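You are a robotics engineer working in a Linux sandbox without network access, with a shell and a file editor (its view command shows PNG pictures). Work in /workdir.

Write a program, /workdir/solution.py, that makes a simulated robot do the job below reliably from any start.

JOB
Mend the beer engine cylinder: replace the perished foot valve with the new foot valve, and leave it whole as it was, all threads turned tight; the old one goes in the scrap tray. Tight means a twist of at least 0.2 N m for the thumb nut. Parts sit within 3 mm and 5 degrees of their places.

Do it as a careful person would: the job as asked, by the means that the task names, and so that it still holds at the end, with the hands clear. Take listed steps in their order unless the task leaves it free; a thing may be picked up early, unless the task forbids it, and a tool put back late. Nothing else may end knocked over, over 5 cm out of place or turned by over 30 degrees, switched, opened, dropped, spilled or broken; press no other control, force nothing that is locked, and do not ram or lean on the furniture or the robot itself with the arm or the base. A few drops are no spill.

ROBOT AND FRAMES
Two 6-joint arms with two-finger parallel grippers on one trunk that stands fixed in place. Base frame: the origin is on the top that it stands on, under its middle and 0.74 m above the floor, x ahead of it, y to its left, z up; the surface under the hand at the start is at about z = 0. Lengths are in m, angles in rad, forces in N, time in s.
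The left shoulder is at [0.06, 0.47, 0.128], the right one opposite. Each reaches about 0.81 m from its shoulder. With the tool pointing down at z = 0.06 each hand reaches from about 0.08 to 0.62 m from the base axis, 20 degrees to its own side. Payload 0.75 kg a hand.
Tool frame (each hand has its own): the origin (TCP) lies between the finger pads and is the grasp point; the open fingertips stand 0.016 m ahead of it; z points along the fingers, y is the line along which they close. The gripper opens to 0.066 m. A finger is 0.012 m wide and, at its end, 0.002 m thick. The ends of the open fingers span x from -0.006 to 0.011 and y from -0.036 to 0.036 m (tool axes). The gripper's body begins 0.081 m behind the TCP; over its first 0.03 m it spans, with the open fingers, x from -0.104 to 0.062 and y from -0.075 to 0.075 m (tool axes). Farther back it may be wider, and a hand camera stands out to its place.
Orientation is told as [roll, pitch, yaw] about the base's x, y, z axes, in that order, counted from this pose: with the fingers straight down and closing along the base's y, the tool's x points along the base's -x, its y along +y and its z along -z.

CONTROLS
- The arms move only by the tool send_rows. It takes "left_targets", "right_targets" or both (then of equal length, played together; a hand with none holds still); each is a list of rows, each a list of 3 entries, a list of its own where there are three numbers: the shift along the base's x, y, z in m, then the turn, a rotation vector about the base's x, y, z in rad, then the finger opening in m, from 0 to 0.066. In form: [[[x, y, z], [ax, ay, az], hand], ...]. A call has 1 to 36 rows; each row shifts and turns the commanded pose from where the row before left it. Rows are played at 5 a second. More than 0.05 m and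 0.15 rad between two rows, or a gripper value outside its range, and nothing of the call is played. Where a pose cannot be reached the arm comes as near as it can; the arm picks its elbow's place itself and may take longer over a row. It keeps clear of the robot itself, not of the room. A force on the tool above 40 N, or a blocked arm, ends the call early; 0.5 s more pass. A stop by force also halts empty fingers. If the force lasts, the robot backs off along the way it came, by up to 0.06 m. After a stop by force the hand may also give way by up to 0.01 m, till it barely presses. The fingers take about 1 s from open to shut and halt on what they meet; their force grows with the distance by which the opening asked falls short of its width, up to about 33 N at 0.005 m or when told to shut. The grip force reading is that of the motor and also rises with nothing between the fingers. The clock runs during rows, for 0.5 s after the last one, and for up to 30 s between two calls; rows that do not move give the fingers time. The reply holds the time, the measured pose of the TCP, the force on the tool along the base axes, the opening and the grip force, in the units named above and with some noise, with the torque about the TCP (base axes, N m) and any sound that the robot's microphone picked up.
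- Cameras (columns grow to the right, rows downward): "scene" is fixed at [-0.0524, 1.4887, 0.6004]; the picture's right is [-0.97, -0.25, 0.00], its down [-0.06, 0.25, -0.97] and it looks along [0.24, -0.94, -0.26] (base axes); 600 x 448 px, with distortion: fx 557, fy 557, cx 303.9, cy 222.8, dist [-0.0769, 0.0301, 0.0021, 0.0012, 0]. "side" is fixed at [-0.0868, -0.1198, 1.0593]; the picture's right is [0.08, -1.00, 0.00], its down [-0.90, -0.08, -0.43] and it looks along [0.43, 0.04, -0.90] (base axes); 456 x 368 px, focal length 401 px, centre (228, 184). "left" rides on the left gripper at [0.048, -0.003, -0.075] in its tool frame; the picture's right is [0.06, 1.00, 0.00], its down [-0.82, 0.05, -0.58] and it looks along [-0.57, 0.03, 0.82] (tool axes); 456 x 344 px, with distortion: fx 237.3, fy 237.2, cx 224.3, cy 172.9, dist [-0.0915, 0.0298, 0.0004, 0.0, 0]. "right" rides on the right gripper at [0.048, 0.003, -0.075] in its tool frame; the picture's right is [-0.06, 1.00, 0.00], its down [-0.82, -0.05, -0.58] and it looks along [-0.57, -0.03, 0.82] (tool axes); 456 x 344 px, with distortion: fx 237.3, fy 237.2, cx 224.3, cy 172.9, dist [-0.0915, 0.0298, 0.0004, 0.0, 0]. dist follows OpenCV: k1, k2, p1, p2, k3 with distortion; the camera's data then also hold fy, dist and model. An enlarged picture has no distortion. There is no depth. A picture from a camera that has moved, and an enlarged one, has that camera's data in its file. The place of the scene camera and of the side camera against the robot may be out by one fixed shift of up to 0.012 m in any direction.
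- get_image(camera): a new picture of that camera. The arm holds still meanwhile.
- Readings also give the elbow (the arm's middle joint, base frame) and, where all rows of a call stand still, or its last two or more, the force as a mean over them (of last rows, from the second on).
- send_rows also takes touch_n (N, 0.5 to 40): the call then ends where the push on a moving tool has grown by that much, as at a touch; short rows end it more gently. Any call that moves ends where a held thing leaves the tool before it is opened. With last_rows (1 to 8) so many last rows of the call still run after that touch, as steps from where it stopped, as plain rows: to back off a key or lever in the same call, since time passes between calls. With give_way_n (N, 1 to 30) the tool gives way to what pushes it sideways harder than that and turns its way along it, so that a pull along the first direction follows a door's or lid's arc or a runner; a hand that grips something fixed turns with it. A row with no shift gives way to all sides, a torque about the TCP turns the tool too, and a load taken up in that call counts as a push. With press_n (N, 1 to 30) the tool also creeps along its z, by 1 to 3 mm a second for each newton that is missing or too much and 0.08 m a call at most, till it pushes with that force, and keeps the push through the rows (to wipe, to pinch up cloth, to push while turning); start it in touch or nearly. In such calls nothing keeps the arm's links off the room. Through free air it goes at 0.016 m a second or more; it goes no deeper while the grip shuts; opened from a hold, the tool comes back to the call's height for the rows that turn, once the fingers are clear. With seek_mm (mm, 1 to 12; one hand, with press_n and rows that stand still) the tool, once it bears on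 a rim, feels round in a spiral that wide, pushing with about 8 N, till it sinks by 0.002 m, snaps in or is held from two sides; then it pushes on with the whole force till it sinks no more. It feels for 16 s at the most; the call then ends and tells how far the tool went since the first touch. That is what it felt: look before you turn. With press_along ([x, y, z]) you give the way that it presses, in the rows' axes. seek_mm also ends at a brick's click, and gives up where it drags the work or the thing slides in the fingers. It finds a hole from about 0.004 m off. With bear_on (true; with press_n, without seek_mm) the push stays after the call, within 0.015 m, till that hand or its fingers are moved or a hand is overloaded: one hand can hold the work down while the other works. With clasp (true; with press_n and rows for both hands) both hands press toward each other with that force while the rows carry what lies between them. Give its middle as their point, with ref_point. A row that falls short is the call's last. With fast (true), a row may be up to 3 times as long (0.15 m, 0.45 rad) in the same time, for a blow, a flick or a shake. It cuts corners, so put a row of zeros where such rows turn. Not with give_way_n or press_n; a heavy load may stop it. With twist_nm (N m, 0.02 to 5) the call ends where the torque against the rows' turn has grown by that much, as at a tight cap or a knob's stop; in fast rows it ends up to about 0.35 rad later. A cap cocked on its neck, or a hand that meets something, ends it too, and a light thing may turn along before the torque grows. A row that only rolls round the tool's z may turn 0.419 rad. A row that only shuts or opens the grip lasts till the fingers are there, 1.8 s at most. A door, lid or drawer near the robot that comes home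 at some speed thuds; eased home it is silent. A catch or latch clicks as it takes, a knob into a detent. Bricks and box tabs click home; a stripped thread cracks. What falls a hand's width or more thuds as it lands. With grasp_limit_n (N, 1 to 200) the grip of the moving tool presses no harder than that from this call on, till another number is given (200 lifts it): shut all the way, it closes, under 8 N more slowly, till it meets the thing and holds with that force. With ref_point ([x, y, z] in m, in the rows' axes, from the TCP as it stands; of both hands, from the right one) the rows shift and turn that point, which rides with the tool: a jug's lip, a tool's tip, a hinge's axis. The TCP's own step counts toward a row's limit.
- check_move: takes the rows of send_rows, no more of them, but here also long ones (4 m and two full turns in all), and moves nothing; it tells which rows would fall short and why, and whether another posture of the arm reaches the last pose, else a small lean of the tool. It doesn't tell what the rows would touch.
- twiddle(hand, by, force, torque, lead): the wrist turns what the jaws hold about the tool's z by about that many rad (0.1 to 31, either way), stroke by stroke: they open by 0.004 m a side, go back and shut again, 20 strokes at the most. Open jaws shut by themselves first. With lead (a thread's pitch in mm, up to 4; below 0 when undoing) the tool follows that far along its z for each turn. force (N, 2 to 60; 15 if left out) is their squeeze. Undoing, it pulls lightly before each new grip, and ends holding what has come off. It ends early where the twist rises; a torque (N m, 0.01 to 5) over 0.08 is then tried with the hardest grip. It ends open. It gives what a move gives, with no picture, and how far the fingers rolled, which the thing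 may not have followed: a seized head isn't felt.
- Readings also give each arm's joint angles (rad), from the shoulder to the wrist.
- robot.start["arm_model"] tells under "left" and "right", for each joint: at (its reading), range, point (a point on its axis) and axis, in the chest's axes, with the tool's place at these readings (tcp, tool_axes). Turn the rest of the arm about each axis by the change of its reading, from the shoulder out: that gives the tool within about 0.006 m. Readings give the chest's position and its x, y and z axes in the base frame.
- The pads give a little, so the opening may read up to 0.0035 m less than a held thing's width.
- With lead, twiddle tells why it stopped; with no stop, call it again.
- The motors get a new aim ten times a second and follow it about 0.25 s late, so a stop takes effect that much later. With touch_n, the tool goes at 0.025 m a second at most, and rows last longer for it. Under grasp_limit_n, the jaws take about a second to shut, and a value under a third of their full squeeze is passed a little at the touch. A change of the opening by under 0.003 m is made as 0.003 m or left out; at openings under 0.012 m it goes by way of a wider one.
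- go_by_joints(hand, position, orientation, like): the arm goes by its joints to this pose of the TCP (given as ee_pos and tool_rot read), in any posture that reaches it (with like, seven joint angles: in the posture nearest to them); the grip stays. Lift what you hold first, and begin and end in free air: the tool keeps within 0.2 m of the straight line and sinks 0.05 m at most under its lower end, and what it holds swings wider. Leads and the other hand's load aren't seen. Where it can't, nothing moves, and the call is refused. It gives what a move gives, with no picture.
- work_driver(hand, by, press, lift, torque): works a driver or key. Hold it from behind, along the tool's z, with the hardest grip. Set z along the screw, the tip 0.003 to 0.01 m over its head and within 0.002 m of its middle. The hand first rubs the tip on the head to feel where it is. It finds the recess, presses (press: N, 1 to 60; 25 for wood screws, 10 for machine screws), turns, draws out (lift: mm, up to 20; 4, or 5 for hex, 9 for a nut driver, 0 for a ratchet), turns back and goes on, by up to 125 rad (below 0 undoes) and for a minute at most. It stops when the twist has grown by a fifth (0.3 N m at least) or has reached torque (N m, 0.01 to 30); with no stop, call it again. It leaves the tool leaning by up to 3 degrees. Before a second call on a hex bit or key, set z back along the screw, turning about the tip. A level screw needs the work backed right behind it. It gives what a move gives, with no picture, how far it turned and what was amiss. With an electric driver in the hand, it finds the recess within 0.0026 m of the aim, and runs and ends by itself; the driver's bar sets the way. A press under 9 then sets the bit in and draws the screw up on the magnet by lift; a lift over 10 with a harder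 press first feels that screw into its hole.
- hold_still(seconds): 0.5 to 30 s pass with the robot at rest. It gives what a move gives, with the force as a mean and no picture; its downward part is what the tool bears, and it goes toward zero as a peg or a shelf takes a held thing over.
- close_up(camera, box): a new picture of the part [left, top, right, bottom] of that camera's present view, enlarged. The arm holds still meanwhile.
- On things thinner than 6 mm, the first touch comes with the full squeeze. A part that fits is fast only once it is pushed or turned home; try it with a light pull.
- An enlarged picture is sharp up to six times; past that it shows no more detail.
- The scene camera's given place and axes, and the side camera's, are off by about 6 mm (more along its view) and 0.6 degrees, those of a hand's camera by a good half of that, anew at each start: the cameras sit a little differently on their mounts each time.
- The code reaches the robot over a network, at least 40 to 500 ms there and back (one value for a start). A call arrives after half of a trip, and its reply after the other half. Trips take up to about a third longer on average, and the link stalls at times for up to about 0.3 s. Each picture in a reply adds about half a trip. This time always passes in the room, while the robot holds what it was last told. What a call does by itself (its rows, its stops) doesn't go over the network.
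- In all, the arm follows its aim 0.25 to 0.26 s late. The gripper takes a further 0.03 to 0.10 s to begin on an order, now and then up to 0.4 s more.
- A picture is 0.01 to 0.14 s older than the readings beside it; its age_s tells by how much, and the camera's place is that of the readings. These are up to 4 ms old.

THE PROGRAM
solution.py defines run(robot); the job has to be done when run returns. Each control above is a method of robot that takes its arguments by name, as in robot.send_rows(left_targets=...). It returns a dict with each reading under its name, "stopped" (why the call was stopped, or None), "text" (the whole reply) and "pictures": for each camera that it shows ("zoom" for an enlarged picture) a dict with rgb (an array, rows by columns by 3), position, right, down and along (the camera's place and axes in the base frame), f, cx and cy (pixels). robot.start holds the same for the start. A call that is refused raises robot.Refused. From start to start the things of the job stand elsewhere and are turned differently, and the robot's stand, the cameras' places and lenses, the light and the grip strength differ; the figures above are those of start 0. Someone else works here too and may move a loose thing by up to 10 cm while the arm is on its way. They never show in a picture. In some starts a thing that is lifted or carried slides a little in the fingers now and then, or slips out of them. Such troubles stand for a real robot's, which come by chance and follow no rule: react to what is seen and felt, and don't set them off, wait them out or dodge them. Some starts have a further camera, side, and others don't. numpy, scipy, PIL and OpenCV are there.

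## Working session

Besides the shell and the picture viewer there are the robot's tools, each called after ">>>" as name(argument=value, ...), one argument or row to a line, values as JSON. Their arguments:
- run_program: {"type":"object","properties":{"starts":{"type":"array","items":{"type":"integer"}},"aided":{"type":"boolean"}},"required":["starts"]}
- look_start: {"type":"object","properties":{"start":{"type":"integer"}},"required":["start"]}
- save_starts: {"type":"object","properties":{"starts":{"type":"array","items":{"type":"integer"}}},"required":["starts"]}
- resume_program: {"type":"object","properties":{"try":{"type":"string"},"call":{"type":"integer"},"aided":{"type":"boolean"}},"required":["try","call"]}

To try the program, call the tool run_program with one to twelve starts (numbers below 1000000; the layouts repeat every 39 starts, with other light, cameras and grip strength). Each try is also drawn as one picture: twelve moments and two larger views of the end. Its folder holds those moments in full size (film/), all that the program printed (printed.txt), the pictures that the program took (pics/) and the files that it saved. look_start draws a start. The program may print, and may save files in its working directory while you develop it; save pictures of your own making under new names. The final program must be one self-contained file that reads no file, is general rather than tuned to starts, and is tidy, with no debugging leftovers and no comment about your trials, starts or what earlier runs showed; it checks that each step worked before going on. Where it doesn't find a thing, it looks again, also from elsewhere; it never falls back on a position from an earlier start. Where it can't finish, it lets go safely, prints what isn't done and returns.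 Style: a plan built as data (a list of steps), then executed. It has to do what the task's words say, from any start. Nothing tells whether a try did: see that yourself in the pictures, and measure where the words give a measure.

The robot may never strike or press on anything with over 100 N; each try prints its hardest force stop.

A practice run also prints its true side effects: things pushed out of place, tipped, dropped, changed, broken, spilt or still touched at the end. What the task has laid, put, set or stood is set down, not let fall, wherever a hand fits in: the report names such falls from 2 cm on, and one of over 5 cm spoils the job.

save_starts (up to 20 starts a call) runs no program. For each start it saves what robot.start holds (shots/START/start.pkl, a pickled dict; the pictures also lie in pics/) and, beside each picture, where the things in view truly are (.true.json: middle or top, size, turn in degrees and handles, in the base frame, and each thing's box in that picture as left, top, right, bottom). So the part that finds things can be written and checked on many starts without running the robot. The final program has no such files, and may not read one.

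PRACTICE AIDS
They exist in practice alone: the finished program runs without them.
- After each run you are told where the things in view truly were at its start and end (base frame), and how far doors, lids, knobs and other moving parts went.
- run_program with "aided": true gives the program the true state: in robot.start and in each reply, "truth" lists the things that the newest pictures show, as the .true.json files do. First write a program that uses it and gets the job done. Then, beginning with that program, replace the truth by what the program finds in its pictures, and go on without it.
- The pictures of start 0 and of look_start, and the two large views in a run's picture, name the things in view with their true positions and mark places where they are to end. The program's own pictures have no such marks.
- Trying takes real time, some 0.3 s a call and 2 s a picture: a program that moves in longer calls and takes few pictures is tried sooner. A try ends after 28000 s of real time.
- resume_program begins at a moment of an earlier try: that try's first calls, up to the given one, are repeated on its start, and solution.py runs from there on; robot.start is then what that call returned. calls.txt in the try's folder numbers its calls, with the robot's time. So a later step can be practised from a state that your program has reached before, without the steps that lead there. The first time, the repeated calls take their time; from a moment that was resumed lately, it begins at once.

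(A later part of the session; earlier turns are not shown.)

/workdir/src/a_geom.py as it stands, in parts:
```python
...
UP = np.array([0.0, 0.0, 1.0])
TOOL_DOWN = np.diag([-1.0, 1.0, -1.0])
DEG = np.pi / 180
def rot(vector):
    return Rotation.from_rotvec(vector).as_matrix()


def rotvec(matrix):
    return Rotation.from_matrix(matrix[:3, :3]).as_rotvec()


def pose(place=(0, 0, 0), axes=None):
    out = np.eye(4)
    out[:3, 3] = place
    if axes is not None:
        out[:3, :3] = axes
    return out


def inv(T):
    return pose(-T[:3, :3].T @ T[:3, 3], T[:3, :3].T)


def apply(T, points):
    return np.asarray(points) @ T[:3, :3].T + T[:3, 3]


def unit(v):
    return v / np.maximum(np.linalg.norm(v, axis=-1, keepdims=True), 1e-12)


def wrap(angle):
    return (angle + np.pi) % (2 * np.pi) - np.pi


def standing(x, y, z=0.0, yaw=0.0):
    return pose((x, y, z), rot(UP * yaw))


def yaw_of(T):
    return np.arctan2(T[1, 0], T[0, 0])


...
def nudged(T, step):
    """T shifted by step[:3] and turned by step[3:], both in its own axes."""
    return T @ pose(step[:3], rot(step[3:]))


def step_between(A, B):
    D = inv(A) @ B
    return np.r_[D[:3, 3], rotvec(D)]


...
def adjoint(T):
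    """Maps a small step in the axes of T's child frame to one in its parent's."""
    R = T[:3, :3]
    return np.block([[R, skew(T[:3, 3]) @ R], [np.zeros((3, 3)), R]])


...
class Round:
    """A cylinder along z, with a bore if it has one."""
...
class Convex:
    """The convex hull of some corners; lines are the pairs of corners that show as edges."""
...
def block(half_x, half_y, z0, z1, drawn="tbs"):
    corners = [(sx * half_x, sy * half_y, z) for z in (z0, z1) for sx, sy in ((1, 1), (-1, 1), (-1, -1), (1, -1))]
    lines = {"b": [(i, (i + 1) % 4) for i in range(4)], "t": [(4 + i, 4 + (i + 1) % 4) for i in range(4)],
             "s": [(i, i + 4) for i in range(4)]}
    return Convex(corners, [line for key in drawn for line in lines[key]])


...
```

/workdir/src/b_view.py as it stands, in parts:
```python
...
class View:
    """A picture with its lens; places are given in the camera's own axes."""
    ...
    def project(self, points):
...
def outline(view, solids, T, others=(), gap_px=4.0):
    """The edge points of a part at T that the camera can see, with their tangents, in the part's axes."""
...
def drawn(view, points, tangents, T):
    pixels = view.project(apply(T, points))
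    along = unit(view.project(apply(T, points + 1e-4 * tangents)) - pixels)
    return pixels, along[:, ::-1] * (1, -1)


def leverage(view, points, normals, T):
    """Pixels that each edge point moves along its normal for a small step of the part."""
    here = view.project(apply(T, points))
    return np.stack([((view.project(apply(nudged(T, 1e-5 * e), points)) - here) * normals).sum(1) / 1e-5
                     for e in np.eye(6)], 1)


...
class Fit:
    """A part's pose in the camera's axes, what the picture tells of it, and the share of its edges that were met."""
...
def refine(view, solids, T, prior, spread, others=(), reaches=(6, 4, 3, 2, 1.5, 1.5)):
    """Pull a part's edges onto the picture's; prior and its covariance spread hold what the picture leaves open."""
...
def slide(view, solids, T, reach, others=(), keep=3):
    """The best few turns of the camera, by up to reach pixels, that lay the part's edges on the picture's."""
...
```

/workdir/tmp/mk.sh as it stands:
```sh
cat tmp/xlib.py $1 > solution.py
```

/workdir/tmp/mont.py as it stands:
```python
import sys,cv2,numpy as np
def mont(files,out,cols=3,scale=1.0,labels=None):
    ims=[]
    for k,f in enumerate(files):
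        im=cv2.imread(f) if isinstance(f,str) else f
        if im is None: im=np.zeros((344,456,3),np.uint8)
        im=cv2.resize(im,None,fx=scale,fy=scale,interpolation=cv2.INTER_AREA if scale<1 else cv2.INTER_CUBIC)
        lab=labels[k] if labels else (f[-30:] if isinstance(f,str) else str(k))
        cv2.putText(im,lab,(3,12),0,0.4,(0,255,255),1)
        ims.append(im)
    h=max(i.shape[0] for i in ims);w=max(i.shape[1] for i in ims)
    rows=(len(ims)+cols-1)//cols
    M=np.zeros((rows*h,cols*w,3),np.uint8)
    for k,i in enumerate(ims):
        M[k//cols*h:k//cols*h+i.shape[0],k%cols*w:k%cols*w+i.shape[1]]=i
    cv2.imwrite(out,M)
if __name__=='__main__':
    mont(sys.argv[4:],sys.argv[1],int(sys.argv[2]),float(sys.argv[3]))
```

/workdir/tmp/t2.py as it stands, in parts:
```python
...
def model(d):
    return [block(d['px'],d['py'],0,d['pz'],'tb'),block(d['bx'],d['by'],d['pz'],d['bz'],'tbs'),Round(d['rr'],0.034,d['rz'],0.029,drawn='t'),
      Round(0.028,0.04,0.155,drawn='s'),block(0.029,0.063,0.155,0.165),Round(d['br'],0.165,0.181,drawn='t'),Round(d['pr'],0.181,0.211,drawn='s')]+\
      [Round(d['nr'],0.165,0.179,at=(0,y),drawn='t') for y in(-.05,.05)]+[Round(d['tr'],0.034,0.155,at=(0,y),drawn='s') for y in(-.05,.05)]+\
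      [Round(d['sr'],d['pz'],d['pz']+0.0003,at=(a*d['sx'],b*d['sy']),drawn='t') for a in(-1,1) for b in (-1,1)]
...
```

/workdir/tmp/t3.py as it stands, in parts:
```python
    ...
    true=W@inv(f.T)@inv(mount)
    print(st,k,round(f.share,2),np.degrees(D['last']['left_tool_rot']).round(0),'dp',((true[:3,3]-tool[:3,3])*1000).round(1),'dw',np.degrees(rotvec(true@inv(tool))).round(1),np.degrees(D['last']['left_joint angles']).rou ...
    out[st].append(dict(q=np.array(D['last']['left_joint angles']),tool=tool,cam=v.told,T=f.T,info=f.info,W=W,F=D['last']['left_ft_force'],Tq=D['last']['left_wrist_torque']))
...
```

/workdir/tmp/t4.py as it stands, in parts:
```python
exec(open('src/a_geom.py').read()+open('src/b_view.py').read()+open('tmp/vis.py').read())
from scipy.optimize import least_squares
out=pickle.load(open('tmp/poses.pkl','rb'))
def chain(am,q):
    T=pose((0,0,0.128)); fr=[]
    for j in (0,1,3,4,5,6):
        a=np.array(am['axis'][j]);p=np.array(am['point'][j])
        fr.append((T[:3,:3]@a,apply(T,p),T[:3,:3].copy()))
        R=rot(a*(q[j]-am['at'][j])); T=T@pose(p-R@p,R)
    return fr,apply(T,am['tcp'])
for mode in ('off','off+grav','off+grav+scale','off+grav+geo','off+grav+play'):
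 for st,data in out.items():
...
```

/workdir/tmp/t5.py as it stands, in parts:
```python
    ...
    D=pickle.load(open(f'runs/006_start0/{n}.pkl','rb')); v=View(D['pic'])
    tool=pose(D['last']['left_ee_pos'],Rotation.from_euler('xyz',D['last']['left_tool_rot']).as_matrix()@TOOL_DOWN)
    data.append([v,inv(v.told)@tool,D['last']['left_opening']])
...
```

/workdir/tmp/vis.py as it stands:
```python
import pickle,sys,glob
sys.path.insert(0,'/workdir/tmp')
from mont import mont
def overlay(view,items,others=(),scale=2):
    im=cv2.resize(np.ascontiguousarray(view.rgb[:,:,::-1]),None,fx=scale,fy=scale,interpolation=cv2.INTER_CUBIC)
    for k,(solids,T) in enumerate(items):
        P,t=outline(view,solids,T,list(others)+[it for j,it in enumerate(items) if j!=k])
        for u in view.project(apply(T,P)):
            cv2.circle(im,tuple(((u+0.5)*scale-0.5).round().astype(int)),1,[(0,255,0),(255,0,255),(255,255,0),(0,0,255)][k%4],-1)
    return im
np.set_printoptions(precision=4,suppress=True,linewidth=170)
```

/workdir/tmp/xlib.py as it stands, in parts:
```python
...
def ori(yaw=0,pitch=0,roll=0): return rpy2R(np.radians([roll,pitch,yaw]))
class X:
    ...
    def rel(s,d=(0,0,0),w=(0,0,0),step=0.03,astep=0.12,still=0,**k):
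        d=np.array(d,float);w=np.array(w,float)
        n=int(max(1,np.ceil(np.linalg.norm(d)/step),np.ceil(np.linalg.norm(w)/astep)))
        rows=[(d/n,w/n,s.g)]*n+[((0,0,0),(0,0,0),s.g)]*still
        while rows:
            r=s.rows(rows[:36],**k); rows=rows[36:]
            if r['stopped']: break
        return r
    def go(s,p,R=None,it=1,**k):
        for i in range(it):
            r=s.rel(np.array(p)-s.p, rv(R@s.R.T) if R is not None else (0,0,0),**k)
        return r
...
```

View /workdir/tmp/m.png

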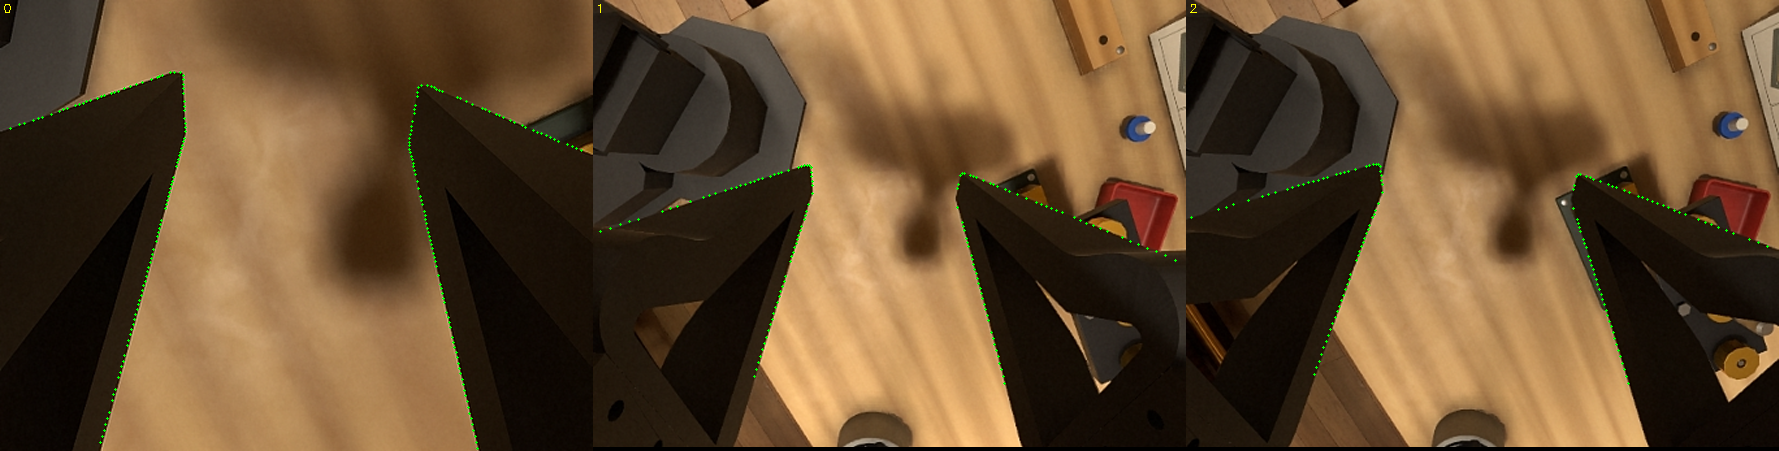

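```bash
cd /workdir; cat > tmp/e4.py <<'E'
def run(robot):
    x=X(robot); log=[]
    orig=x.rows
    def rows(r,**k):
        o=orig(r,**k); log.append((r,{a:b for a,b in o.items() if a.startswith('left') or a=='time'})); return o
    x.rows=rows
    log.append(([],{a:b for a,b in robot.start.items() if a.startswith('left') or a=='time'}))
    rng=np.random.default_rng(1)
    for P in ([0.28,0.2,0.26],[0.3,0.35,0.1]):
        x.go([P[0],P[1],0.28]); x.go(P,ori(-45))
        for ax in range(3):
            e=np.eye(3)[ax]
            for sg in (1,-1,-1,1):
                for i in range(5): x.rel(e*0.0015*sg)
        for i in range(30):
            d=rng.normal(size=3)*0.003-0.2*(x.p-P); x.rel(d,rng.normal(size=3)*0.008)
        for i in range(4): x.rel()
    pickle.dump((log,robot.start['arm_model']['left']),open('log.pkl','wb'))
E
sh tmp/mk.sh tmp/e4.py
```

```text
(no output)
```

>>> run_program(
  starts=[0,23],
)

```text
start 0: the program ran to its end; ended at 155 s after 192 calls; force stops 0; side effects: none; picture: runs/007_start0/film.png
truly, at the start (base frame, m): foot valve middle [0.47, 0.219, 0.017], turned 52.0 degrees; steel barrel middle [0.3, 0.162, 0.097], turned -94.0 degrees; piston middle [0.3, 0.161, 0.136], turned -94.0 degrees; top cover middle [0.3, 0.162, 0.165], turned -94.0 degrees; thumb nut middle [0.304, 0.211, 0.172], turned -94.0 degrees; thumb nut middle [0.296, 0.112, 0.172], turned -94.0 degrees; scrap tray top [0.414, 0.114, 0.004], turned 49.0 degrees; tasting glass middle [0.285, -0.645, 0.035], turned 86.0 degrees; tasting glass middle [0.373, -0.652, 0.035], turned 86.0 degrees; tasting glass middle [0.197, -0.638, 0.035], turned 86.0 degrees; valve spindle middle [0.344, -0.243, 0.043], turned 86.0 degrees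; coil spring middle [0.286, -0.239, 0.037], turned 86.0 degrees; leaflet middle [0.577, -0.382, 0.133], turned -94.0 degrees; red miniature middle [0.365, -0.736, 0.053], turned -94.0 degrees; scrap tray middle [0.414, 0.114, 0.013], turned 49.0 degrees; sealing ring middle [0.29, -0.181, 0.033], turned 86.0 degrees
truly, at the end (base frame, m): foot valve middle [0.47, 0.219, 0.017], turned 52.0 degrees; steel barrel middle [0.3, 0.162, 0.097], turned -94.0 degrees; piston middle [0.3, 0.161, 0.136], turned -94.0 degrees; top cover middle [0.3, 0.162, 0.165], turned -94.0 degrees; thumb nut middle [0.304, 0.211, 0.172], turned -94.0 degrees; thumb nut middle [0.296, 0.112, 0.172], turned -94.0 degrees; scrap tray top [0.414, 0.114, 0.004], turned 49.0 degrees; scrap tray middle [0.414, 0.114, 0.013], turned 49.0 degrees; tasting glass middle [0.285, -0.645, 0.035], turned 86.0 degrees; tasting glass middle [0.373, -0.652, 0.035], turned 86.0 degrees; tasting glass middle [0.197, -0.638, 0.035], turned 86.0 degrees; valve spindle middle [0.344, -0.243, 0.043], turned 86.0 degrees; coil spring middle [0.286, -0.239, 0.037], turned 86.0 degrees; leaflet middle [0.577, -0.382, 0.133], turned -94.0 degrees; red miniature middle [0.365, -0.736, 0.053], turned -94.0 degrees; leaflet middle [0.603, 0.084, 0.133], turned -96.0 degrees

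start 23: the program ran to its end; ended at 153 s after 192 calls; force stops 0; side effects: none; picture: runs/007_start23/film.png
truly, at the start (base frame, m): foot valve middle [0.365, 0.06, 0.017], turned -163.0 degrees; valve cage middle [0.285, 0.215, 0.047], turned -94.0 degrees; steel barrel middle [0.285, 0.215, 0.097], turned -94.0 degrees; piston middle [0.285, 0.215, 0.136], turned -94.0 degrees; top cover middle [0.285, 0.215, 0.165], turned -94.0 degrees; thumb nut middle [0.288, 0.265, 0.172], turned -94.0 degrees; thumb nut middle [0.281, 0.165, 0.172], turned -94.0 degrees; scrap tray top [0.416, 0.221, 0.004], turned 131.0 degrees; tasting glass middle [0.276, -0.592, 0.035], turned 86.0 degrees; tasting glass middle [0.364, -0.598, 0.035], turned 86.0 degrees; tasting glass middle [0.188, -0.585, 0.035], turned 86.0 degrees; red miniature middle [0.357, -0.683, 0.053], turned -94.0 degrees; leaflet middle [0.566, -0.326, 0.133], turned -94.0 degrees; valve spindle middle [0.332, -0.19, 0.043], turned 86.0 degrees; blue miniature middle [0.352, -0.748, 0.053], turned -94.0 degrees; coil spring middle [0.274, -0.185, 0.037], turned 86.0 degrees
truly, at the end (base frame, m): foot valve middle [0.365, 0.06, 0.017], turned -163.0 degrees; valve cage middle [0.285, 0.215, 0.047], turned -94.0 degrees; steel barrel middle [0.285, 0.215, 0.097], turned -94.0 degrees; piston middle [0.285, 0.215, 0.136], turned -94.0 degrees; top cover middle [0.285, 0.215, 0.165], turned -94.0 degrees; thumb nut middle [0.288, 0.265, 0.172], turned -94.0 degrees; thumb nut middle [0.281, 0.165, 0.172], turned -94.0 degrees; scrap tray top [0.416, 0.221, 0.004], turned 131.0 degrees; scrap tray middle [0.416, 0.221, 0.013], turned 131.0 degrees; tasting glass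 middle [0.276, -0.592, 0.035], turned 86.0 degrees; tasting glass middle [0.364, -0.598, 0.035], turned 86.0 degrees; leaflet middle [0.603, 0.192, 0.133], turned -94.0 degrees; tasting glass middle [0.188, -0.585, 0.035], turned 86.0 degrees; red miniature middle [0.357, -0.683, 0.053], turned -94.0 degrees; leaflet middle [0.566, -0.326, 0.133], turned -94.0 degrees; valve spindle middle [0.332, -0.19, 0.043], turned 86.0 degrees
```

```bash
cd /workdir; python3 -c "import matplotlib" ; cat > tmp/plot.py <<'E'
def plot(series,w=900,h=200,title=''):
    im=np.full((h,w,3),255,np.uint8); al=np.concatenate([np.asarray(s,float) for s in series]); lo,hi=np.nanmin(al),np.nanmax(al); hi=max(hi,lo+1e-9)
    Y=lambda v:(h-8-(np.asarray(v,float)-lo)/(hi-lo)*(h-24))
    if lo<0<hi: cv2.line(im,(0,int(Y(0))),(w,int(Y(0))),(200,200,200))
    for s,c in zip(series,[(255,0,0),(0,0,255),(0,160,0),(0,0,0),(200,0,200)]):
        P=np.c_[np.linspace(5,w-5,len(s)),Y(s)].astype(np.int32); cv2.polylines(im,[P],False,c,1,cv2.LINE_AA)
        for p in P: cv2.circle(im,tuple(p),1,c,-1)
    cv2.putText(im,f'{title} [{lo:.2f},{hi:.2f}]',(40,12),0,0.45,(0,0,0),1); return im
E
cat > tmp/t6.py <<'E'
exec(open('src/a_geom.py').read()+open('src/b_view.py').read()+open('tmp/vis.py').read()+open('tmp/plot.py').read())
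src=open('tmp/t4.py').read(); exec(src[src.index('def chain'):src.index('for mode')])
cols=[]
for st in (0,23):
    log,am=pickle.load(open(f'runs/007_start{st}/log.pkl','rb'))
    rd=lambda r:pose(r['left_ee_pos'],Rotation.from_euler('xyz',r['left_tool_rot']).as_matrix()@TOOL_DOWN)
    cmd=rd(log[0][1]); L=[];D=[];prev=cmd.copy()
    for rows,r in log[1:]:
        for d,w,g in rows: cmd=pose(cmd[:3,3]+d,rot(w)@cmd[:3,:3])
        T=rd(r); fr,tcp=chain(am,r['left_joint angles'])
        J=np.array([np.r_[np.cross(a,tcp-p),a] for a,p,_ in fr]).T
        df=lambda A,B:np.linalg.solve(J,np.r_[A[:3,3]-B[:3,3],rotvec(A@inv(B))])
        L.append(df(cmd,T)); D.append(df(T,prev)); prev=T
    L=np.array(L)*1000;D=np.clip(np.array(D)*1000,-8,8)
    cols.append([plot([L[:,j],D[:,j]],title=f'j{j} lag, move mrad',h=170) for j in range(6)])
mont([c[j] for j in range(6) for c in cols],'tmp/m.png',2)
E
python3 tmp/t6.py
```

```text
Traceback (most recent call last):
  File "<string>", line 1, in <module>
    import matplotlib
ModuleNotFoundError: No module named 'matplotlib'
```

View /workdir/tmp/m.png

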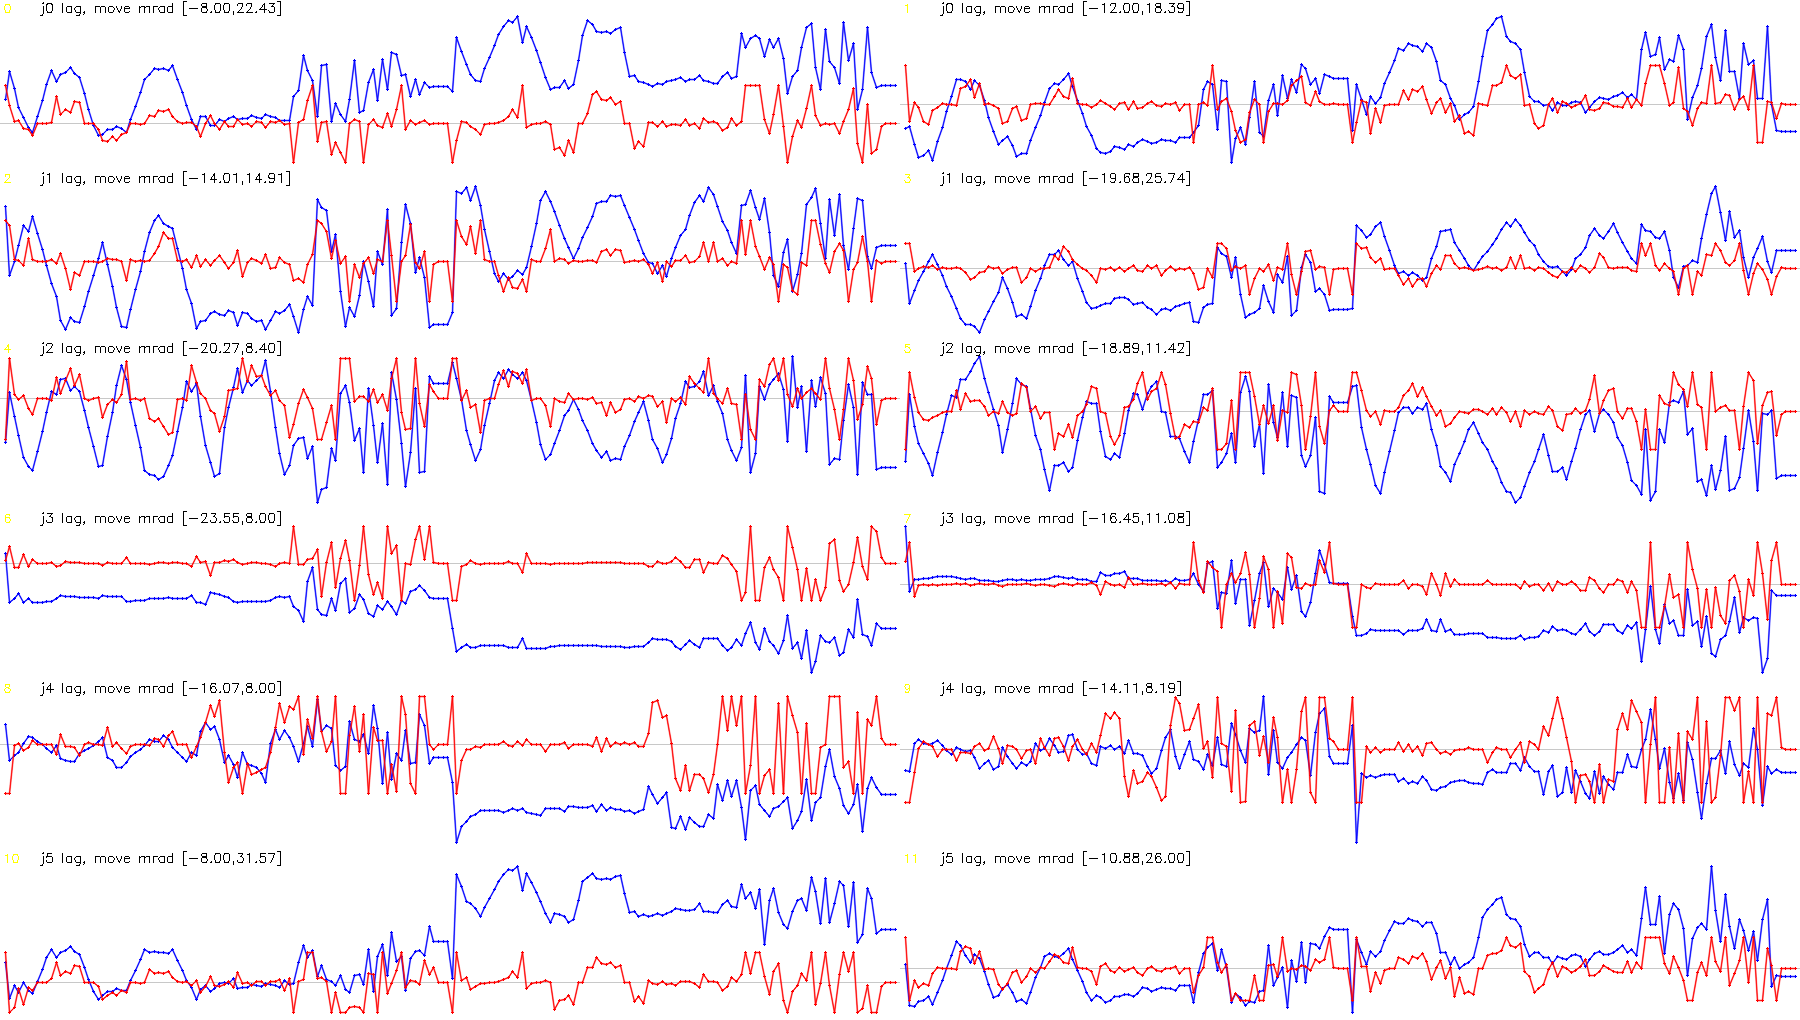

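```bash
cd /workdir; cat > src/c_parts.py <<'E'


# ---------------------------------------------------------------- the parts, each in its own axes with z from its foot

ROD_Y, ROD_TOP = 0.05, 0.177
BASE = ([block(0.0447, 0.0778, 0.0, 0.008, "tb"), block(0.034, 0.063, 0.008, 0.034),
         Round(0.0329, 0.034, 0.0382, bore=0.029, drawn="t")]
        + [Round(0.003, 0.034, ROD_TOP, at=(0, y), drawn="s") for y in (-ROD_Y, ROD_Y)]
        + [Round(0.0038, 0.008, 0.0083, at=(x, y), drawn="t") for x in (-0.0373, 0.0373) for y in (-0.0702, 0.0702)])

SHAPES = {
    "barrel": [Round(0.028, 0.0, 0.115, bore=0.025, drawn="tbsi")],
    "piston": [Round(0.0245, 0.0, 0.02), Round(0.005, 0.02, 0.1515, drawn="s")],
    "cover": [block(0.029, 0.063, 0.006, 0.016), Round(0.0125, 0.016, 0.032, bore=0.006, drawn="t")],
    "nut": [Round(0.0127, 0.0, 0.014, bore=0.0035, drawn="t")],
}
SEATS = {"barrel": standing(0, 0, 0.04), "piston": standing(0, 0, 0.06), "cover": standing(0, 0, 0.149),
         "nut 1": standing(0, ROD_Y, 0.165), "nut 2": standing(0, -ROD_Y, 0.165)}

TIP_Z = 0.016


def fingers(opening, margin=0.0):
    """Both fingers in the tool's axes; with a margin, a cover for all that they may hide."""
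    corners = np.array([(0.0088, -0.0001, 0.016), (-0.0013, -0.0001, 0.016), (0.0088, 0.0016, 0.016), (-0.0013, 0.0016, 0.016),
                        (0.0202, 0.0053, -0.041), (-0.0203, 0.0053, -0.041), (0.0202, 0.0267, -0.041), (-0.0203, 0.0267, -0.041)])
    if margin:
        corners = np.vstack([corners, [(x, y, z) for x in (-0.026, 0.024) for y in (0.005, 0.03) for z in (-0.05, -0.07)]])
        corners = corners + margin * np.c_[np.sign(corners[:, 0]), np.tile([-1, -1, 1, 1], 4), np.ones(16)]
    return [Convex((corners + (0, opening / 2, 0)) * (1, side, 1), [(0, 1), (0, 2), (1, 5), (2, 6)]) for side in (-1, 1)]
E
cat > src/d_arm.py <<'E'


# ---------------------------------------------------------------- the arm

JOINTS = [0, 1, 3, 4, 5, 6]
OPEN = 0.066


class Trouble(Exception):
    """A step did not work."""


class Chain:
    """The arm's joints as the readings have them."""

    def __init__(self, model, chest):
        self.at = np.array(model["at"])[JOINTS]
        self.axes = unit(np.array(model["axis"])[JOINTS])
        self.points = np.array(model["point"])[JOINTS] + chest
        self.limits = np.array(model["range"])[JOINTS]
        self.tool = pose(np.array(model["tcp"]) + chest, Rotation.from_matrix(np.array(model["tool_axes"]).T).as_matrix())

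    def frames(self, q):
        """Each joint's axis, a point on it, and the tool's pose."""
        T, axes, points = np.eye(4), [], []
        for axis, point, R in zip(self.axes, self.points, rot(self.axes * (q - self.at)[:, None])):
            axes.append(T[:3, :3] @ axis)
            points.append(apply(T, point))
            T = T @ pose(point - R @ point, R)
        return np.array(axes), np.array(points), T @ self.tool

    def jacobian(self, q):
        axes, points, tool = self.frames(q)
        return np.vstack([np.cross(axes, tool[:3, 3] - points).T, axes.T])

    def solve(self, goal):
        """Joint angles for a tool pose with the elbow up, or None where they don't reach it with room to spare."""
        away = (goal[:3, 3] - 0.2 * goal[:3, 2] - self.points[0])[:2]
        heading = np.arctan2(away[1], away[0])
        q = np.array([heading * self.axes[0, 2], 0, 1.5, 0, 1.6, wrap(tool_angles(goal)[0] - heading) * self.axes[5, 2]])
        for _ in range(40):
            miss = gap_between(self.frames(q)[2], goal)
            if np.abs(miss).max() < 1e-4:
                q[5] = wrap(q[5])
                return q if (q > self.limits[:, 0] + 0.05).all() and (q < self.limits[:, 1] - 0.05).all() else None
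            J = self.jacobian(q)
            q = q + np.clip(np.linalg.solve(J.T @ J + 1e-5 * np.eye(6), J.T @ miss), -0.4, 0.4)
        return None


def gap_between(A, B):
    """The shift and turn in the base's axes that take A to B."""
    return np.r_[B[:3, 3] - A[:3, 3], rotvec(B[:3, :3] @ A[:3, :3].T)]


def tool_axes(yaw, lean=(0.0, 0.0)):
    return rot((lean[0], lean[1], 0.0)) @ rot(UP * yaw) @ TOOL_DOWN


def tool_angles(T):
    """The yaw and lean for which tool_axes gives T's axes."""
    across = np.cross(-UP, T[:3, 2])
    lean = unit(across) * np.arctan2(np.linalg.norm(across), -T[2, 2])
    return yaw_of(rot(-lean) @ T[:3, :3] @ TOOL_DOWN), lean[:2]


class Calibration:
    """What lies between the readings and the truth, fitted to the hand camera's sights of the base and the fingers.

    Its numbers: 6 joint offsets, 4 joints' give under weight, the arm's stand (3), the tool on the wrist (5),
    the camera on the tool (6), and the base on the bench (3).
    """

    MEAN = np.r_[np.zeros(6), np.array([0.0, 0.1, 0.9, 0.3]) * DEG, np.zeros(17)]
    SPREAD = np.r_[0.02, 0.015, 0.015, 0.05, 0.03, 0.05, np.array([0.1, 0.2, 0.3, 0.3]) * DEG, 0.001, 0.003, 0.003,
                   0.0007, 0.0007, 0.001, 0.003, 0.003, [0.004] * 3, [0.006] * 3, 0.02, 0.02, 0.1]
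    MOUNT, BENCH = slice(18, 24), slice(24, 27)

    def __init__(self, chain):
        self.chain, self.x = chain, self.MEAN.copy()
        self.cov = np.diag(self.SPREAD ** 2)
        self.guess = np.eye(4)
        self.sights, self.finger_sights = [], []

    @property
    def base(self):
        x, y, yaw = self.x[self.BENCH]
        return self.guess @ standing(x, y, 0, yaw)

    @property
    def mount(self):
        return nudged(np.eye(4), self.x[self.MOUNT])

    def levers(self, q, load):
        """The first 18 numbers' ways of moving the tool, as twists in the base's axes."""
        axes, points, tool = self.chain.frames(q)
        weights = [(1, 0.8, (points[1] + points[2]) / 2), (2, 0.6, (points[2] + points[4]) / 2),
                   (4, 0.4, (points[4] + points[5]) / 2), (5, 0.5, apply(tool, (-0.008, 0, -0.1))),
                   (5, load, apply(tool, (0, 0, 0.03)))]
        torque = [sum(np.cross(at - points[j], -9.81 * mass * UP) @ axes[j] for link, mass, at in weights if link >= j)
                  for j in range(1, 5)]
        turns = np.vstack([np.cross(points, axes).T, axes.T])
        return np.hstack([turns, turns[:, 1:5] * torque, adjoint(pose(points[1]))[:, 2:5], adjoint(tool)[:, :5]])

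    def error(self, levers):
        """The motion that takes a read pose to the true one."""
        x, E = self.x, np.eye(4)
        stages = [levers[:, 10:13] @ x[10:13]]
        stages += [levers[:, j] * x[j] + (levers[:, 5 + j] * x[5 + j] if 1 <= j <= 4 else 0) for j in range(6)]
        for twist in stages + [levers[:, 13:18] @ x[13:18]]:
            shift, turn = twist[:3], twist[3:]
            E = E @ pose(shift + np.cross(turn, shift) / 2 + np.cross(turn, np.cross(turn, shift)) / 6, rot(turn))
        return E

    def expect(self, told, levers):
        """The base in the camera's axes, and how the numbers move it."""
        T = inv(self.error(levers) @ told @ self.mount) @ self.base
        return T, np.hstack([-adjoint(inv(self.base)) @ levers, -adjoint(inv(T)), np.eye(6)[:, [0, 1, 5]]])

    @staticmethod
    def wobble(T, size=1.0):
        """The covariance, in the axes of a part at T, of what the numbers can't describe."""
        A = adjoint(inv(T) @ pose((0, 0, 0.05)))
        return A @ np.diag((size * np.array([0.0004] * 3 + [0.002] * 3)) ** 2) @ A.T

    def solve(self):
        for _ in range(2):
            H = np.diag(self.SPREAD ** -2.0)
            g = H @ (self.MEAN - self.x)
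            for k, (told, levers, fit) in enumerate(self.sights):
                T, J = self.expect(told, levers)
                newest = k == len(self.sights) - 1
                info = np.linalg.solve(np.eye(6) + fit.info @ self.wobble(T, 0.25 if newest else 1.0), fit.info)
                miss = step_between(T, fit.T)
                if not newest and k > 1:
                    info = info / (1 + miss @ info @ miss / 40)
                H += J.T @ info @ J
                g += J.T @ info @ miss
            for nominal, fit in self.finger_sights:
                T = inv(nominal @ self.mount)
                J = -adjoint(inv(T))
                H[self.MOUNT, self.MOUNT] += J.T @ fit.info @ J
                g[self.MOUNT] += J.T @ fit.info @ step_between(T, fit.T)
            self.cov = np.linalg.inv(H)
            self.x = self.x + self.cov @ g


class Arm:
    """The left arm, moved and measured in true poses."""

    def __init__(self, robot):
        self.robot, self.reply = robot, robot.start
        self.chain = Chain(robot.start["arm_model"]["left"], np.array(robot.start["chest position"]))
        self.cal = Calibration(self.chain)
        self.asked, self.load = OPEN, 0.0
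        self.play = np.array([0.006, 0.008, 0.008, 0.0025, 0.0025, 0.004])
        self.lag, self.way = np.zeros(6), np.zeros(6)

    @property
    def q(self):
        return np.array(self.reply["left_joint angles"])[JOINTS]

    @property
    def read(self):
        return pose(self.reply["left_ee_pos"], Rotation.from_euler("xyz", self.reply["left_tool_rot"]).as_matrix() @ TOOL_DOWN)

    @property
    def tool(self):
        return self.cal.error(self.cal.levers(self.q, self.load)) @ self.read

    @property
    def opening(self):
        return self.reply["left_opening"]

    @property
    def force(self):
        return np.array(self.reply.get("left_mean force", self.reply["left_ft_force"]))

    def call(self, control, **arguments):
        self.reply = getattr(self.robot, control)(**arguments)
        return self.reply["stopped"]

    def rows(self, steps, **options):
        """Play rows of shift and turn; returns why they stopped early, if they did."""
        for first in range(0, len(steps), 36):
            rows = [[[float(v) for v in s[:3]], [float(v) for v in s[3:]], float(self.asked)] for s in steps[first:first + 36]]
            stopped = self.call("send_rows", left_targets=rows, **options)
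            if stopped:
                return stopped
        return None

    def grip(self, opening, **options):
        self.asked = float(np.clip(opening, 0, OPEN))
        self.rows([np.zeros(6)] * 2, **options)
        return self.opening

    def reading_for(self, goal):
        """The pose and joint angles that are read when the tool is truly at goal."""
        read, q = goal, self.q
        for _ in range(2):
            q = self.chain.solve(read)
            if q is None:
                return None, None
            read = inv(self.cal.error(self.cal.levers(q, self.load))) @ goal
        return read, q

    def reaches(self, goal):
        return self.reading_for(goal)[0] is not None

    def take_up(self, change):
        """What the joints' commands need beyond a change of their angles to get through their friction."""
        way = np.sign(change)
        moving = np.abs(change) > (0.0004, 0.0004, 0.0004, 0.001, 0.001, 0.002)
        return moving * way * np.maximum(self.play - way * self.lag, 0.0007)

    def note_lag(self, asked, moved):
        """Follow where each joint stands in its dead band, and learn the band's width from reversals."""
        self.lag = self.lag + asked - moved
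        for j in np.flatnonzero(np.abs(moved) > 0.0015):
            way = np.sign(moved[j])
            if way == -self.way[j] and abs(moved[j]) < 0.03:
                self.play[j] = np.clip(self.play[j] + 0.2 * (way * self.lag[j] - self.play[j]), 0.001, 0.016)
            self.way[j], self.lag[j] = way, way * self.play[j]
        self.lag = np.clip(self.lag, -2 * self.play, 2 * self.play)

    def go(self, goal, speed=0.15, free=True, **options):
        """One straight move; free says that nothing is in touch."""
        start, q0 = self.read, self.q
        if np.abs(gap_between(self.tool, goal) / (0.02, 0.02, 0.02, 0.1, 0.1, 0.1)).max() < 1:
            end, q1 = inv(self.cal.error(self.cal.levers(q0, self.load))) @ goal, None
        else:
            end, q1 = self.reading_for(goal)
            if end is None:
                raise Trouble("the arm does not reach there")
        (yaw0, lean0), (yaw1, lean1) = tool_angles(start), tool_angles(end)
        turn = wrap(yaw1 - yaw0)
        if q1 is not None:
            whole = (q1[5] - q0[5]) * self.chain.axes[5, 2] + (q1[0] - q0[0]) * self.chain.axes[0, 2]
            turn += 2 * np.pi * np.round((whole - turn) / (2 * np.pi))
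        shift = end[:3, 3] - start[:3, 3]
        n = int(np.ceil(max(np.linalg.norm(shift) / (speed / 5), np.hypot(turn, np.linalg.norm(lean1 - lean0)) / 0.125, 1)))
        path = [pose(start[:3, 3] + shift * s, tool_axes(yaw0 + turn * s, lean0 + (lean1 - lean0) * s)) for s in np.linspace(0, 1, n + 1)]
        steps = [gap_between(a, b) for a, b in zip(path, path[1:])]
        J = self.chain.jacobian(q0)
        change = np.linalg.solve(J, steps[0]) * n
        extra = self.take_up(change)
        steps[0] = steps[0] + J @ extra
        stopped = self.rows(steps, **options)
        if q1 is None and free and not stopped:
            self.note_lag(change + extra, np.linalg.solve(J, gap_between(start, self.read)))
        else:
            last = change if q1 is None else np.linalg.solve(self.chain.jacobian(self.q), steps[-1]) * min(n, 3)
            self.lag = np.clip(self.lag + last + extra * (q1 is None), -self.play, self.play)
            self.way = np.where(np.abs(last) > 2 * self.play, np.sign(last), 0)
        return stopped

    def miss(self, goal, point=(0, 0, TIP_Z)):
        """How far a point that rides with the tool is from where goal would have it."""
        return apply(goal, point) - apply(self.tool, point)

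    def settle(self, goal, within=0.0004, point=(0, 0, TIP_Z), speed=0.15, tries=6):
        """Go to goal and correct until the point is there."""
        for _ in range(tries):
            miss = self.miss(goal, point) * (1, 1, 0.5)
            if np.linalg.norm(miss) < within and np.linalg.norm(gap_between(self.tool, goal)[3:]) < 0.004 + 5 * within:
                return
            if self.go(goal, speed):
                raise Trouble("the arm met something: " + self.reply["stopped"])


class Eye:
    """The left hand's camera."""

    def __init__(self, arm):
        self.arm = arm
        self.lens = View(arm.robot.start["pictures"]["left"])
        self.mounts = [inv(arm.read) @ self.lens.told]

    @property
    def nominal(self):
        return nudged(self.mounts[0], np.median([step_between(self.mounts[0], m) for m in self.mounts], 0))

    @property
    def mount(self):
        return self.nominal @ self.arm.cal.mount

    def picture(self, points=None, margin=12):
        """A picture, enlarged to these points if there are any; its .T is the camera's true pose."""
        arm = self.arm
        if points is None:
            view = View(arm.robot.get_image(camera="left")["pictures"]["left"])
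        else:
            pixels = self.lens.project(apply(inv(arm.tool @ self.mount), points))
            size = np.array([self.lens.width, self.lens.height])
            lo, hi = np.clip(pixels.min(0) - margin, 0, size), np.clip(pixels.max(0) + margin, 0, size)
            half = size / 2 * np.clip(((hi - lo) / size).max(), 1 / 5.5, 1)
            middle = np.clip((lo + hi) / 2, half, size - half)
            box = [int(round(v)) for v in (*(middle - half), *(middle + half))]
            view = View(arm.robot.close_up(camera="left", box=box)["pictures"]["zoom"])
        if len(self.mounts) < 15:
            self.mounts.append(inv(arm.read) @ view.told)
        view.levers = arm.cal.levers(arm.q, arm.load)
        view.hand = (fingers(arm.opening, 0.0007), inv(self.mount))
        return self.placed(view)

    def placed(self, view):
        view.T = self.arm.cal.error(view.levers) @ view.told @ self.arm.cal.mount
        return view
E
cat > src/b2_find.py <<'E'


def locate(view, solids, T, spread, others=(), keep=3):
    """Fit a part that is expected at T, within the covariance spread."""
    points, tangents = outline(view, solids, T, others, 7.0)
    if len(points) < 8:
        return Fit(T, np.zeros((6, 6)), 0.0, 0)
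    J = leverage(view, points, drawn(view, points, tangents, T)[1], T)
    doubt = np.sqrt(np.einsum("ij,jk,ik->i", J, spread, J).max())
    starts = [T]
    if doubt > 1.5:
        starts += [found for found, _ in slide(view, solids, T, min(3 * doubt + 2, 70), others, keep)]
    reaches = (10, 8, 6, 4, 3, 2, 1.5) if doubt > 8 else (6, 4, 3, 2, 1.5, 1.5)
    fits = [refine(view, solids, start, T, spread, others, reaches) for start in starts]
    stiff = np.linalg.inv(spread)
    return max(fits, key=lambda fit: fit.share - 0.003 * step_between(T, fit.T) @ stiff @ step_between(T, fit.T))
E
cat > tmp/dev0.py <<'E'

import pickle
np.set_printoptions(precision=4,suppress=True,linewidth=170)
LOG=open('log.txt','w')
def log(*a): print(*a,file=LOG,flush=True)
def mm(v): return (np.array(v)*1000).round(1)
def dg(v): return np.degrees(v).round(1)
def show(arm,tag=''):
    r=arm.reply; T=inv(arm.cal.base)@arm.tool; y,l=tool_angles(T)
    log(f"{tag} t={r['time']:.0f} p={mm(T[:3,3])} yaw={dg(y)} lean={dg(l)} F={r['left_ft_force']} Tq={r['left_wrist_torque']} o={mm(arm.opening)} gf={r['left_grasp_force']} st={r['stopped']}")
def extra(arm): log('   TEXT:',' | '.join(l for l in arm.reply['text'].split('\n') if not l.startswith(('left_','right_','chest','time'))))
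def truth(r,W):
    for t in r.get('truth') or []:
        if any(w in t['name'] for w in ('valve','barrel','piston','cover','nut')) and 'spindle' not in t['name'] and 'centre' in t: log('     ',t['name'],mm(apply(inv(W),t['centre'])),t['size'],'yaw',t['yaw'],'tilt',t['tilt'])
def peek(arm,name,P=None,half=0.08,cam='scene'):
    v=View(arm.robot.start['pictures'][cam] if cam in arm.robot.start.get('pictures',{}) and 'arm_model' in arm.robot.start else arm.start['pictures'][cam])
    P=apply(arm.tool,(0,0,0.02)) if P is None else P
    c=apply(inv(v.told),P); u=v.project(c)[0]; w=half*v.f[0]/c[2]
    r=arm.robot.close_up(camera=cam,box=[int(max(0,u[0]-1.33*w)),int(max(0,u[1]-w)),int(min(v.width,u[0]+1.33*w)),int(min(v.height,u[1]+w))])
    cv2.imwrite(name+'.png',r['pictures']['zoom']['rgb'][:,:,::-1]); pickle.dump((r['pictures']['zoom'],r.get('truth')),open(name+'.pkl','wb')); return r
def overlay(view,items,others=(),scale=1.5):
    im=cv2.resize(np.ascontiguousarray(view.rgb[:,:,::-1]),None,fx=scale,fy=scale,interpolation=cv2.INTER_CUBIC)
    for k,(solids,T) in enumerate(items):
        P,t=outline(view,solids,T,list(others)+[it for j,it in enumerate(items) if j!=k])
        for u in view.project(apply(T,P)) if len(P) else []:
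            cv2.circle(im,tuple(((u+0.5)*scale-0.5).round().astype(int)),1,[(0,255,0),(255,0,255),(255,255,0),(0,0,255)][k%4],-1)
    return im
def keepview(view,name,**k):
    cv2.imwrite(name+'.png',view.rgb[:,:,::-1]); d={a:b for a,b in view.__dict__.items() if a not in('slopes','hand')}; pickle.dump((d,k),open(name+'.pkl','wb'))
def moved(solids,T):
    import copy
    out=[]
    for s in solids:
        if isinstance(s,Round): out.append(Round(s.radius,s.z0+T[2,3],s.z1+T[2,3],s.bore,s.at+T[:2,3],s.drawn))
        else: out.append(Convex(apply(T,s.corners),s.lines))
    return out
def whole(names): return BASE+[s for n in names for s in moved(SHAPES[n.split()[0]],SEATS[n])]
def sight(arm,eye,names,tag,others=()):
    cal=arm.cal; M=whole(names)
    pts=apply(cal.base,[(x,y,z) for x,y,z in [(a*.045,b*.078,0) for a in(-1,1) for b in(-1,1)]+[(0,b*.063,.18) for b in(-1,1)]])
    v=eye.picture(pts,25 if len(cal.sights)<2 else 8)
    T,J=cal.expect(v.told,v.levers); o=[v.hand]+[(s,inv(eye.mount)@H) for s,H in others]
    f=locate(v,M,T,J@cal.cov@J.T+cal.wobble(T,2),o)
    st=step_between(inv(T)@inv(eye.mount),inv(f.T)@inv(eye.mount))
    log(tag,'sight share',round(f.share,2),f.count,'tool surprise',mm(st[:3]),dg(st[3:]))
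    cv2.imwrite(tag+'_o.png',overlay(v,[(M,f.T)],o))
    if f.share>0.4: cal.sights.append((v.told,v.levers,f)); cal.solve()
    keepview(eye.placed(v),tag,base=cal.base,mount=eye.mount,opening=arm.opening)
    return v
def fingercal(arm,eye,tag):
    cal=arm.cal
    v=eye.picture(apply(arm.tool,[(0.01,s*(arm.opening/2+0.008),z) for s in(-1,1) for z in (0.016,-0.012)]),15)
    T=inv(eye.mount); A=adjoint(inv(T))
    f=locate(v,fingers(arm.opening),T,A@cal.cov[cal.MOUNT,cal.MOUNT]@A.T+cal.wobble(T,.5))
    log(tag,'fingers',round(f.share,2),f.count,mm(step_between(T,f.T)[:3]),dg(step_between(T,f.T)[3:]))
    cv2.imwrite(tag+'_o.png',overlay(v,[(fingers(arm.opening),f.T)]))
    cal.finger_sights.append((eye.nominal,f)); cal.solve()
def look_pose(target,R,dist,lean=18):
    return pose(np.array(target)-R@(np.array([0.048,-0.003,-0.075])+dist*np.array([-np.sin(lean*DEG),0,np.cos(lean*DEG)])),R)
def at(arm,x,y,z,yaw,lean=(0,0)): return arm.cal.base@pose((x,y,z),tool_axes(yaw*DEG,np.array(lean)*DEG))
def save_state(arm,eye,name,**k):
    r=arm.robot; arm.robot=None
    sl=[(eye.lens,eye.lens.slopes)]; eye.lens.slopes={}
    def plain(o):
        if isinstance(o,(Arm,Eye,Chain,Calibration,View,Fit)): return {'__c':type(o).__name__,**{a:plain(b) for a,b in o.__dict__.items() if a not in('arm',)}}
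        if isinstance(o,(list,tuple)): return type(o)(plain(x) for x in o)
        return o
    pickle.dump((plain(arm),plain(eye),k),open(name+'.state','wb')); arm.robot=r; log('STATE',name,'time',arm.reply['time'])
def load_state(robot,path):
    def real(o):
        if isinstance(o,dict) and '__c' in o:
            x=object.__new__(globals()[o['__c']]); x.__dict__.update({a:real(b) for a,b in o.items() if a!='__c'}); return x
        if isinstance(o,(list,tuple)): return type(o)(real(x) for x in o)
        return o
    a,e,k=pickle.load(open(path,'rb')); arm,eye=real(a),real(e); arm.robot=robot; eye.arm=arm
    return arm,eye,k
def begin(robot):
    arm=Arm(robot); eye=Eye(arm); cal=arm.cal; arm.start={'pictures':{k:dict(v) for k,v in robot.start['pictures'].items()}}
    t={t['name']:t for t in robot.start['truth'] if 'centre' in t}['top cover']
    cal.guess=standing(*t['centre'][:2],0,(t['yaw']+90)*DEG); arm.W=cal.guess.copy()
    names=list(SEATS); c=apply(cal.base,(0,0,0.05))
    for k,(yaw,pitch,d) in enumerate([(-45,-5,0.34),(20,-12,0.32),(-50,-22,0.31),(-110,-10,0.33)]):
        G=look_pose(c,rot(UP*yaw*DEG)@rot((0,pitch*DEG,0))@TOOL_DOWN,d); arm.go(G); sight(arm,eye,names,f's{k}')
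        if k==2: arm.grip(0.035); arm.go(G@pose((0.12,0,-0.08))); fingercal(arm,eye,'fc'); arm.asked=OPEN
    log('cal',dg(cal.x[:10]),mm(cal.x[13:16]),mm(cal.x[18:21]),dg(cal.x[21:24]),mm(cal.x[24:26]),dg(cal.x[26]))
    return arm,eye
E
cat > tmp/mk.sh <<'E'
cat src/a_geom.py src/b_view.py src/b2_find.py src/c_parts.py src/d_arm.py tmp/dev0.py $1 > solution.py; python3 -m py_compile solution.py
E
cat > tmp/e5.py <<'E'
def run(robot):
    arm,eye=begin(robot); names=list(SEATS)
    arm.go(at(arm,0,0.05,0.25,-90)); arm.grip(0.036); sight(arm,eye,names,'n0')
    for z in (0.215,0.2,0.183):
        G=at(arm,0,0.05,z,-90)
        for i in range(5):
            arm.go(G,0.05); show(arm,f'z{z}')
            if np.linalg.norm(arm.miss(G))<0.0004: break
        log('play',mm(arm.play))
        if z==0.2: sight(arm,eye,names,'n1')
    sight(arm,eye,names,'n2'); show(arm); peek(arm,'p0',half=0.05)
    save_state(arm,eye,'A')
    arm.grip(0.0); show(arm,'shut'); peek(arm,'p1',half=0.05); sight(arm,eye,names,'n3')
    for i in range(3):
        arm.call('twiddle',hand='left',by=-6.28,force=40,lead=-1.0); show(arm,'tw'); extra(arm); truth(peek(arm,f'p{i+2}',half=0.05),arm.W)
E
sh tmp/mk.sh tmp/e5.py
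```

```text
(no output)
```

>>> run_program(
  starts=[3],
  aided=true,
)

```text
start 3: the program ran to its end; ended at 192 s after 39 calls; force stops 0; side effects: none; picture: runs/008_start3/film.png
truly, at the start (base frame, m): foot valve middle [0.226, 0.297, 0.017], turned 22.0 degrees; steel barrel middle [0.295, 0.186, 0.097], turned -84.0 degrees; piston middle [0.295, 0.186, 0.136], turned -84.0 degrees; top cover middle [0.295, 0.186, 0.165], turned -84.0 degrees; thumb nut middle [0.29, 0.236, 0.172], turned -84.0 degrees; thumb nut middle [0.3, 0.136, 0.172], turned -84.0 degrees; scrap tray top [0.375, 0.03, 0.004], turned -129.0 degrees; tasting glass middle [0.342, -0.619, 0.035], turned 96.0 degrees; tasting glass middle [0.43, -0.609, 0.035], turned 96.0 degrees; tasting glass middle [0.517, -0.6, 0.035], turned 96.0 degrees; coil spring middle [0.355, -0.21, 0.037], turned 96.0 degrees; valve spindle middle [0.413, -0.204, 0.043], turned 96.0 degrees; red miniature middle [0.525, -0.684, 0.053], turned -84.0 degrees; leaflet middle [0.591, 0.177, 0.133], turned -87.0 degrees; sealing ring middle [0.349, -0.152, 0.033], turned 96.0 degrees
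truly, at the end (base frame, m): foot valve middle [0.226, 0.297, 0.017], turned 22.0 degrees; steel barrel middle [0.295, 0.186, 0.098], turned -83.0 degrees; piston middle [0.296, 0.186, 0.136], turned -71.0 degrees; top cover middle [0.295, 0.186, 0.165], turned -83.0 degrees; thumb nut middle [0.29, 0.236, 0.175], turned 164.0 degrees; thumb nut middle [0.3, 0.136, 0.172], turned -84.0 degrees; scrap tray top [0.375, 0.03, 0.004], turned -129.0 degrees; scrap tray middle [0.375, 0.03, 0.013], turned -129.0 degrees; leaflet middle [0.591, 0.177, 0.133], turned -87.0 degrees; tasting glass middle [0.342, -0.619, 0.035], turned 96.0 degrees; tasting glass middle [0.43, -0.609, 0.035], turned 96.0 degrees; tasting glass middle [0.517, -0.6, 0.035], turned 96.0 degrees; coil spring middle [0.355, -0.21, 0.037], turned 96.0 degrees; valve spindle middle [0.413, -0.204, 0.043], turned 96.0 degrees; red miniature middle [0.525, -0.684, 0.053], turned -84.0 degrees; sealing ring middle [0.349, -0.152, 0.033], turned 96.0 degrees
```

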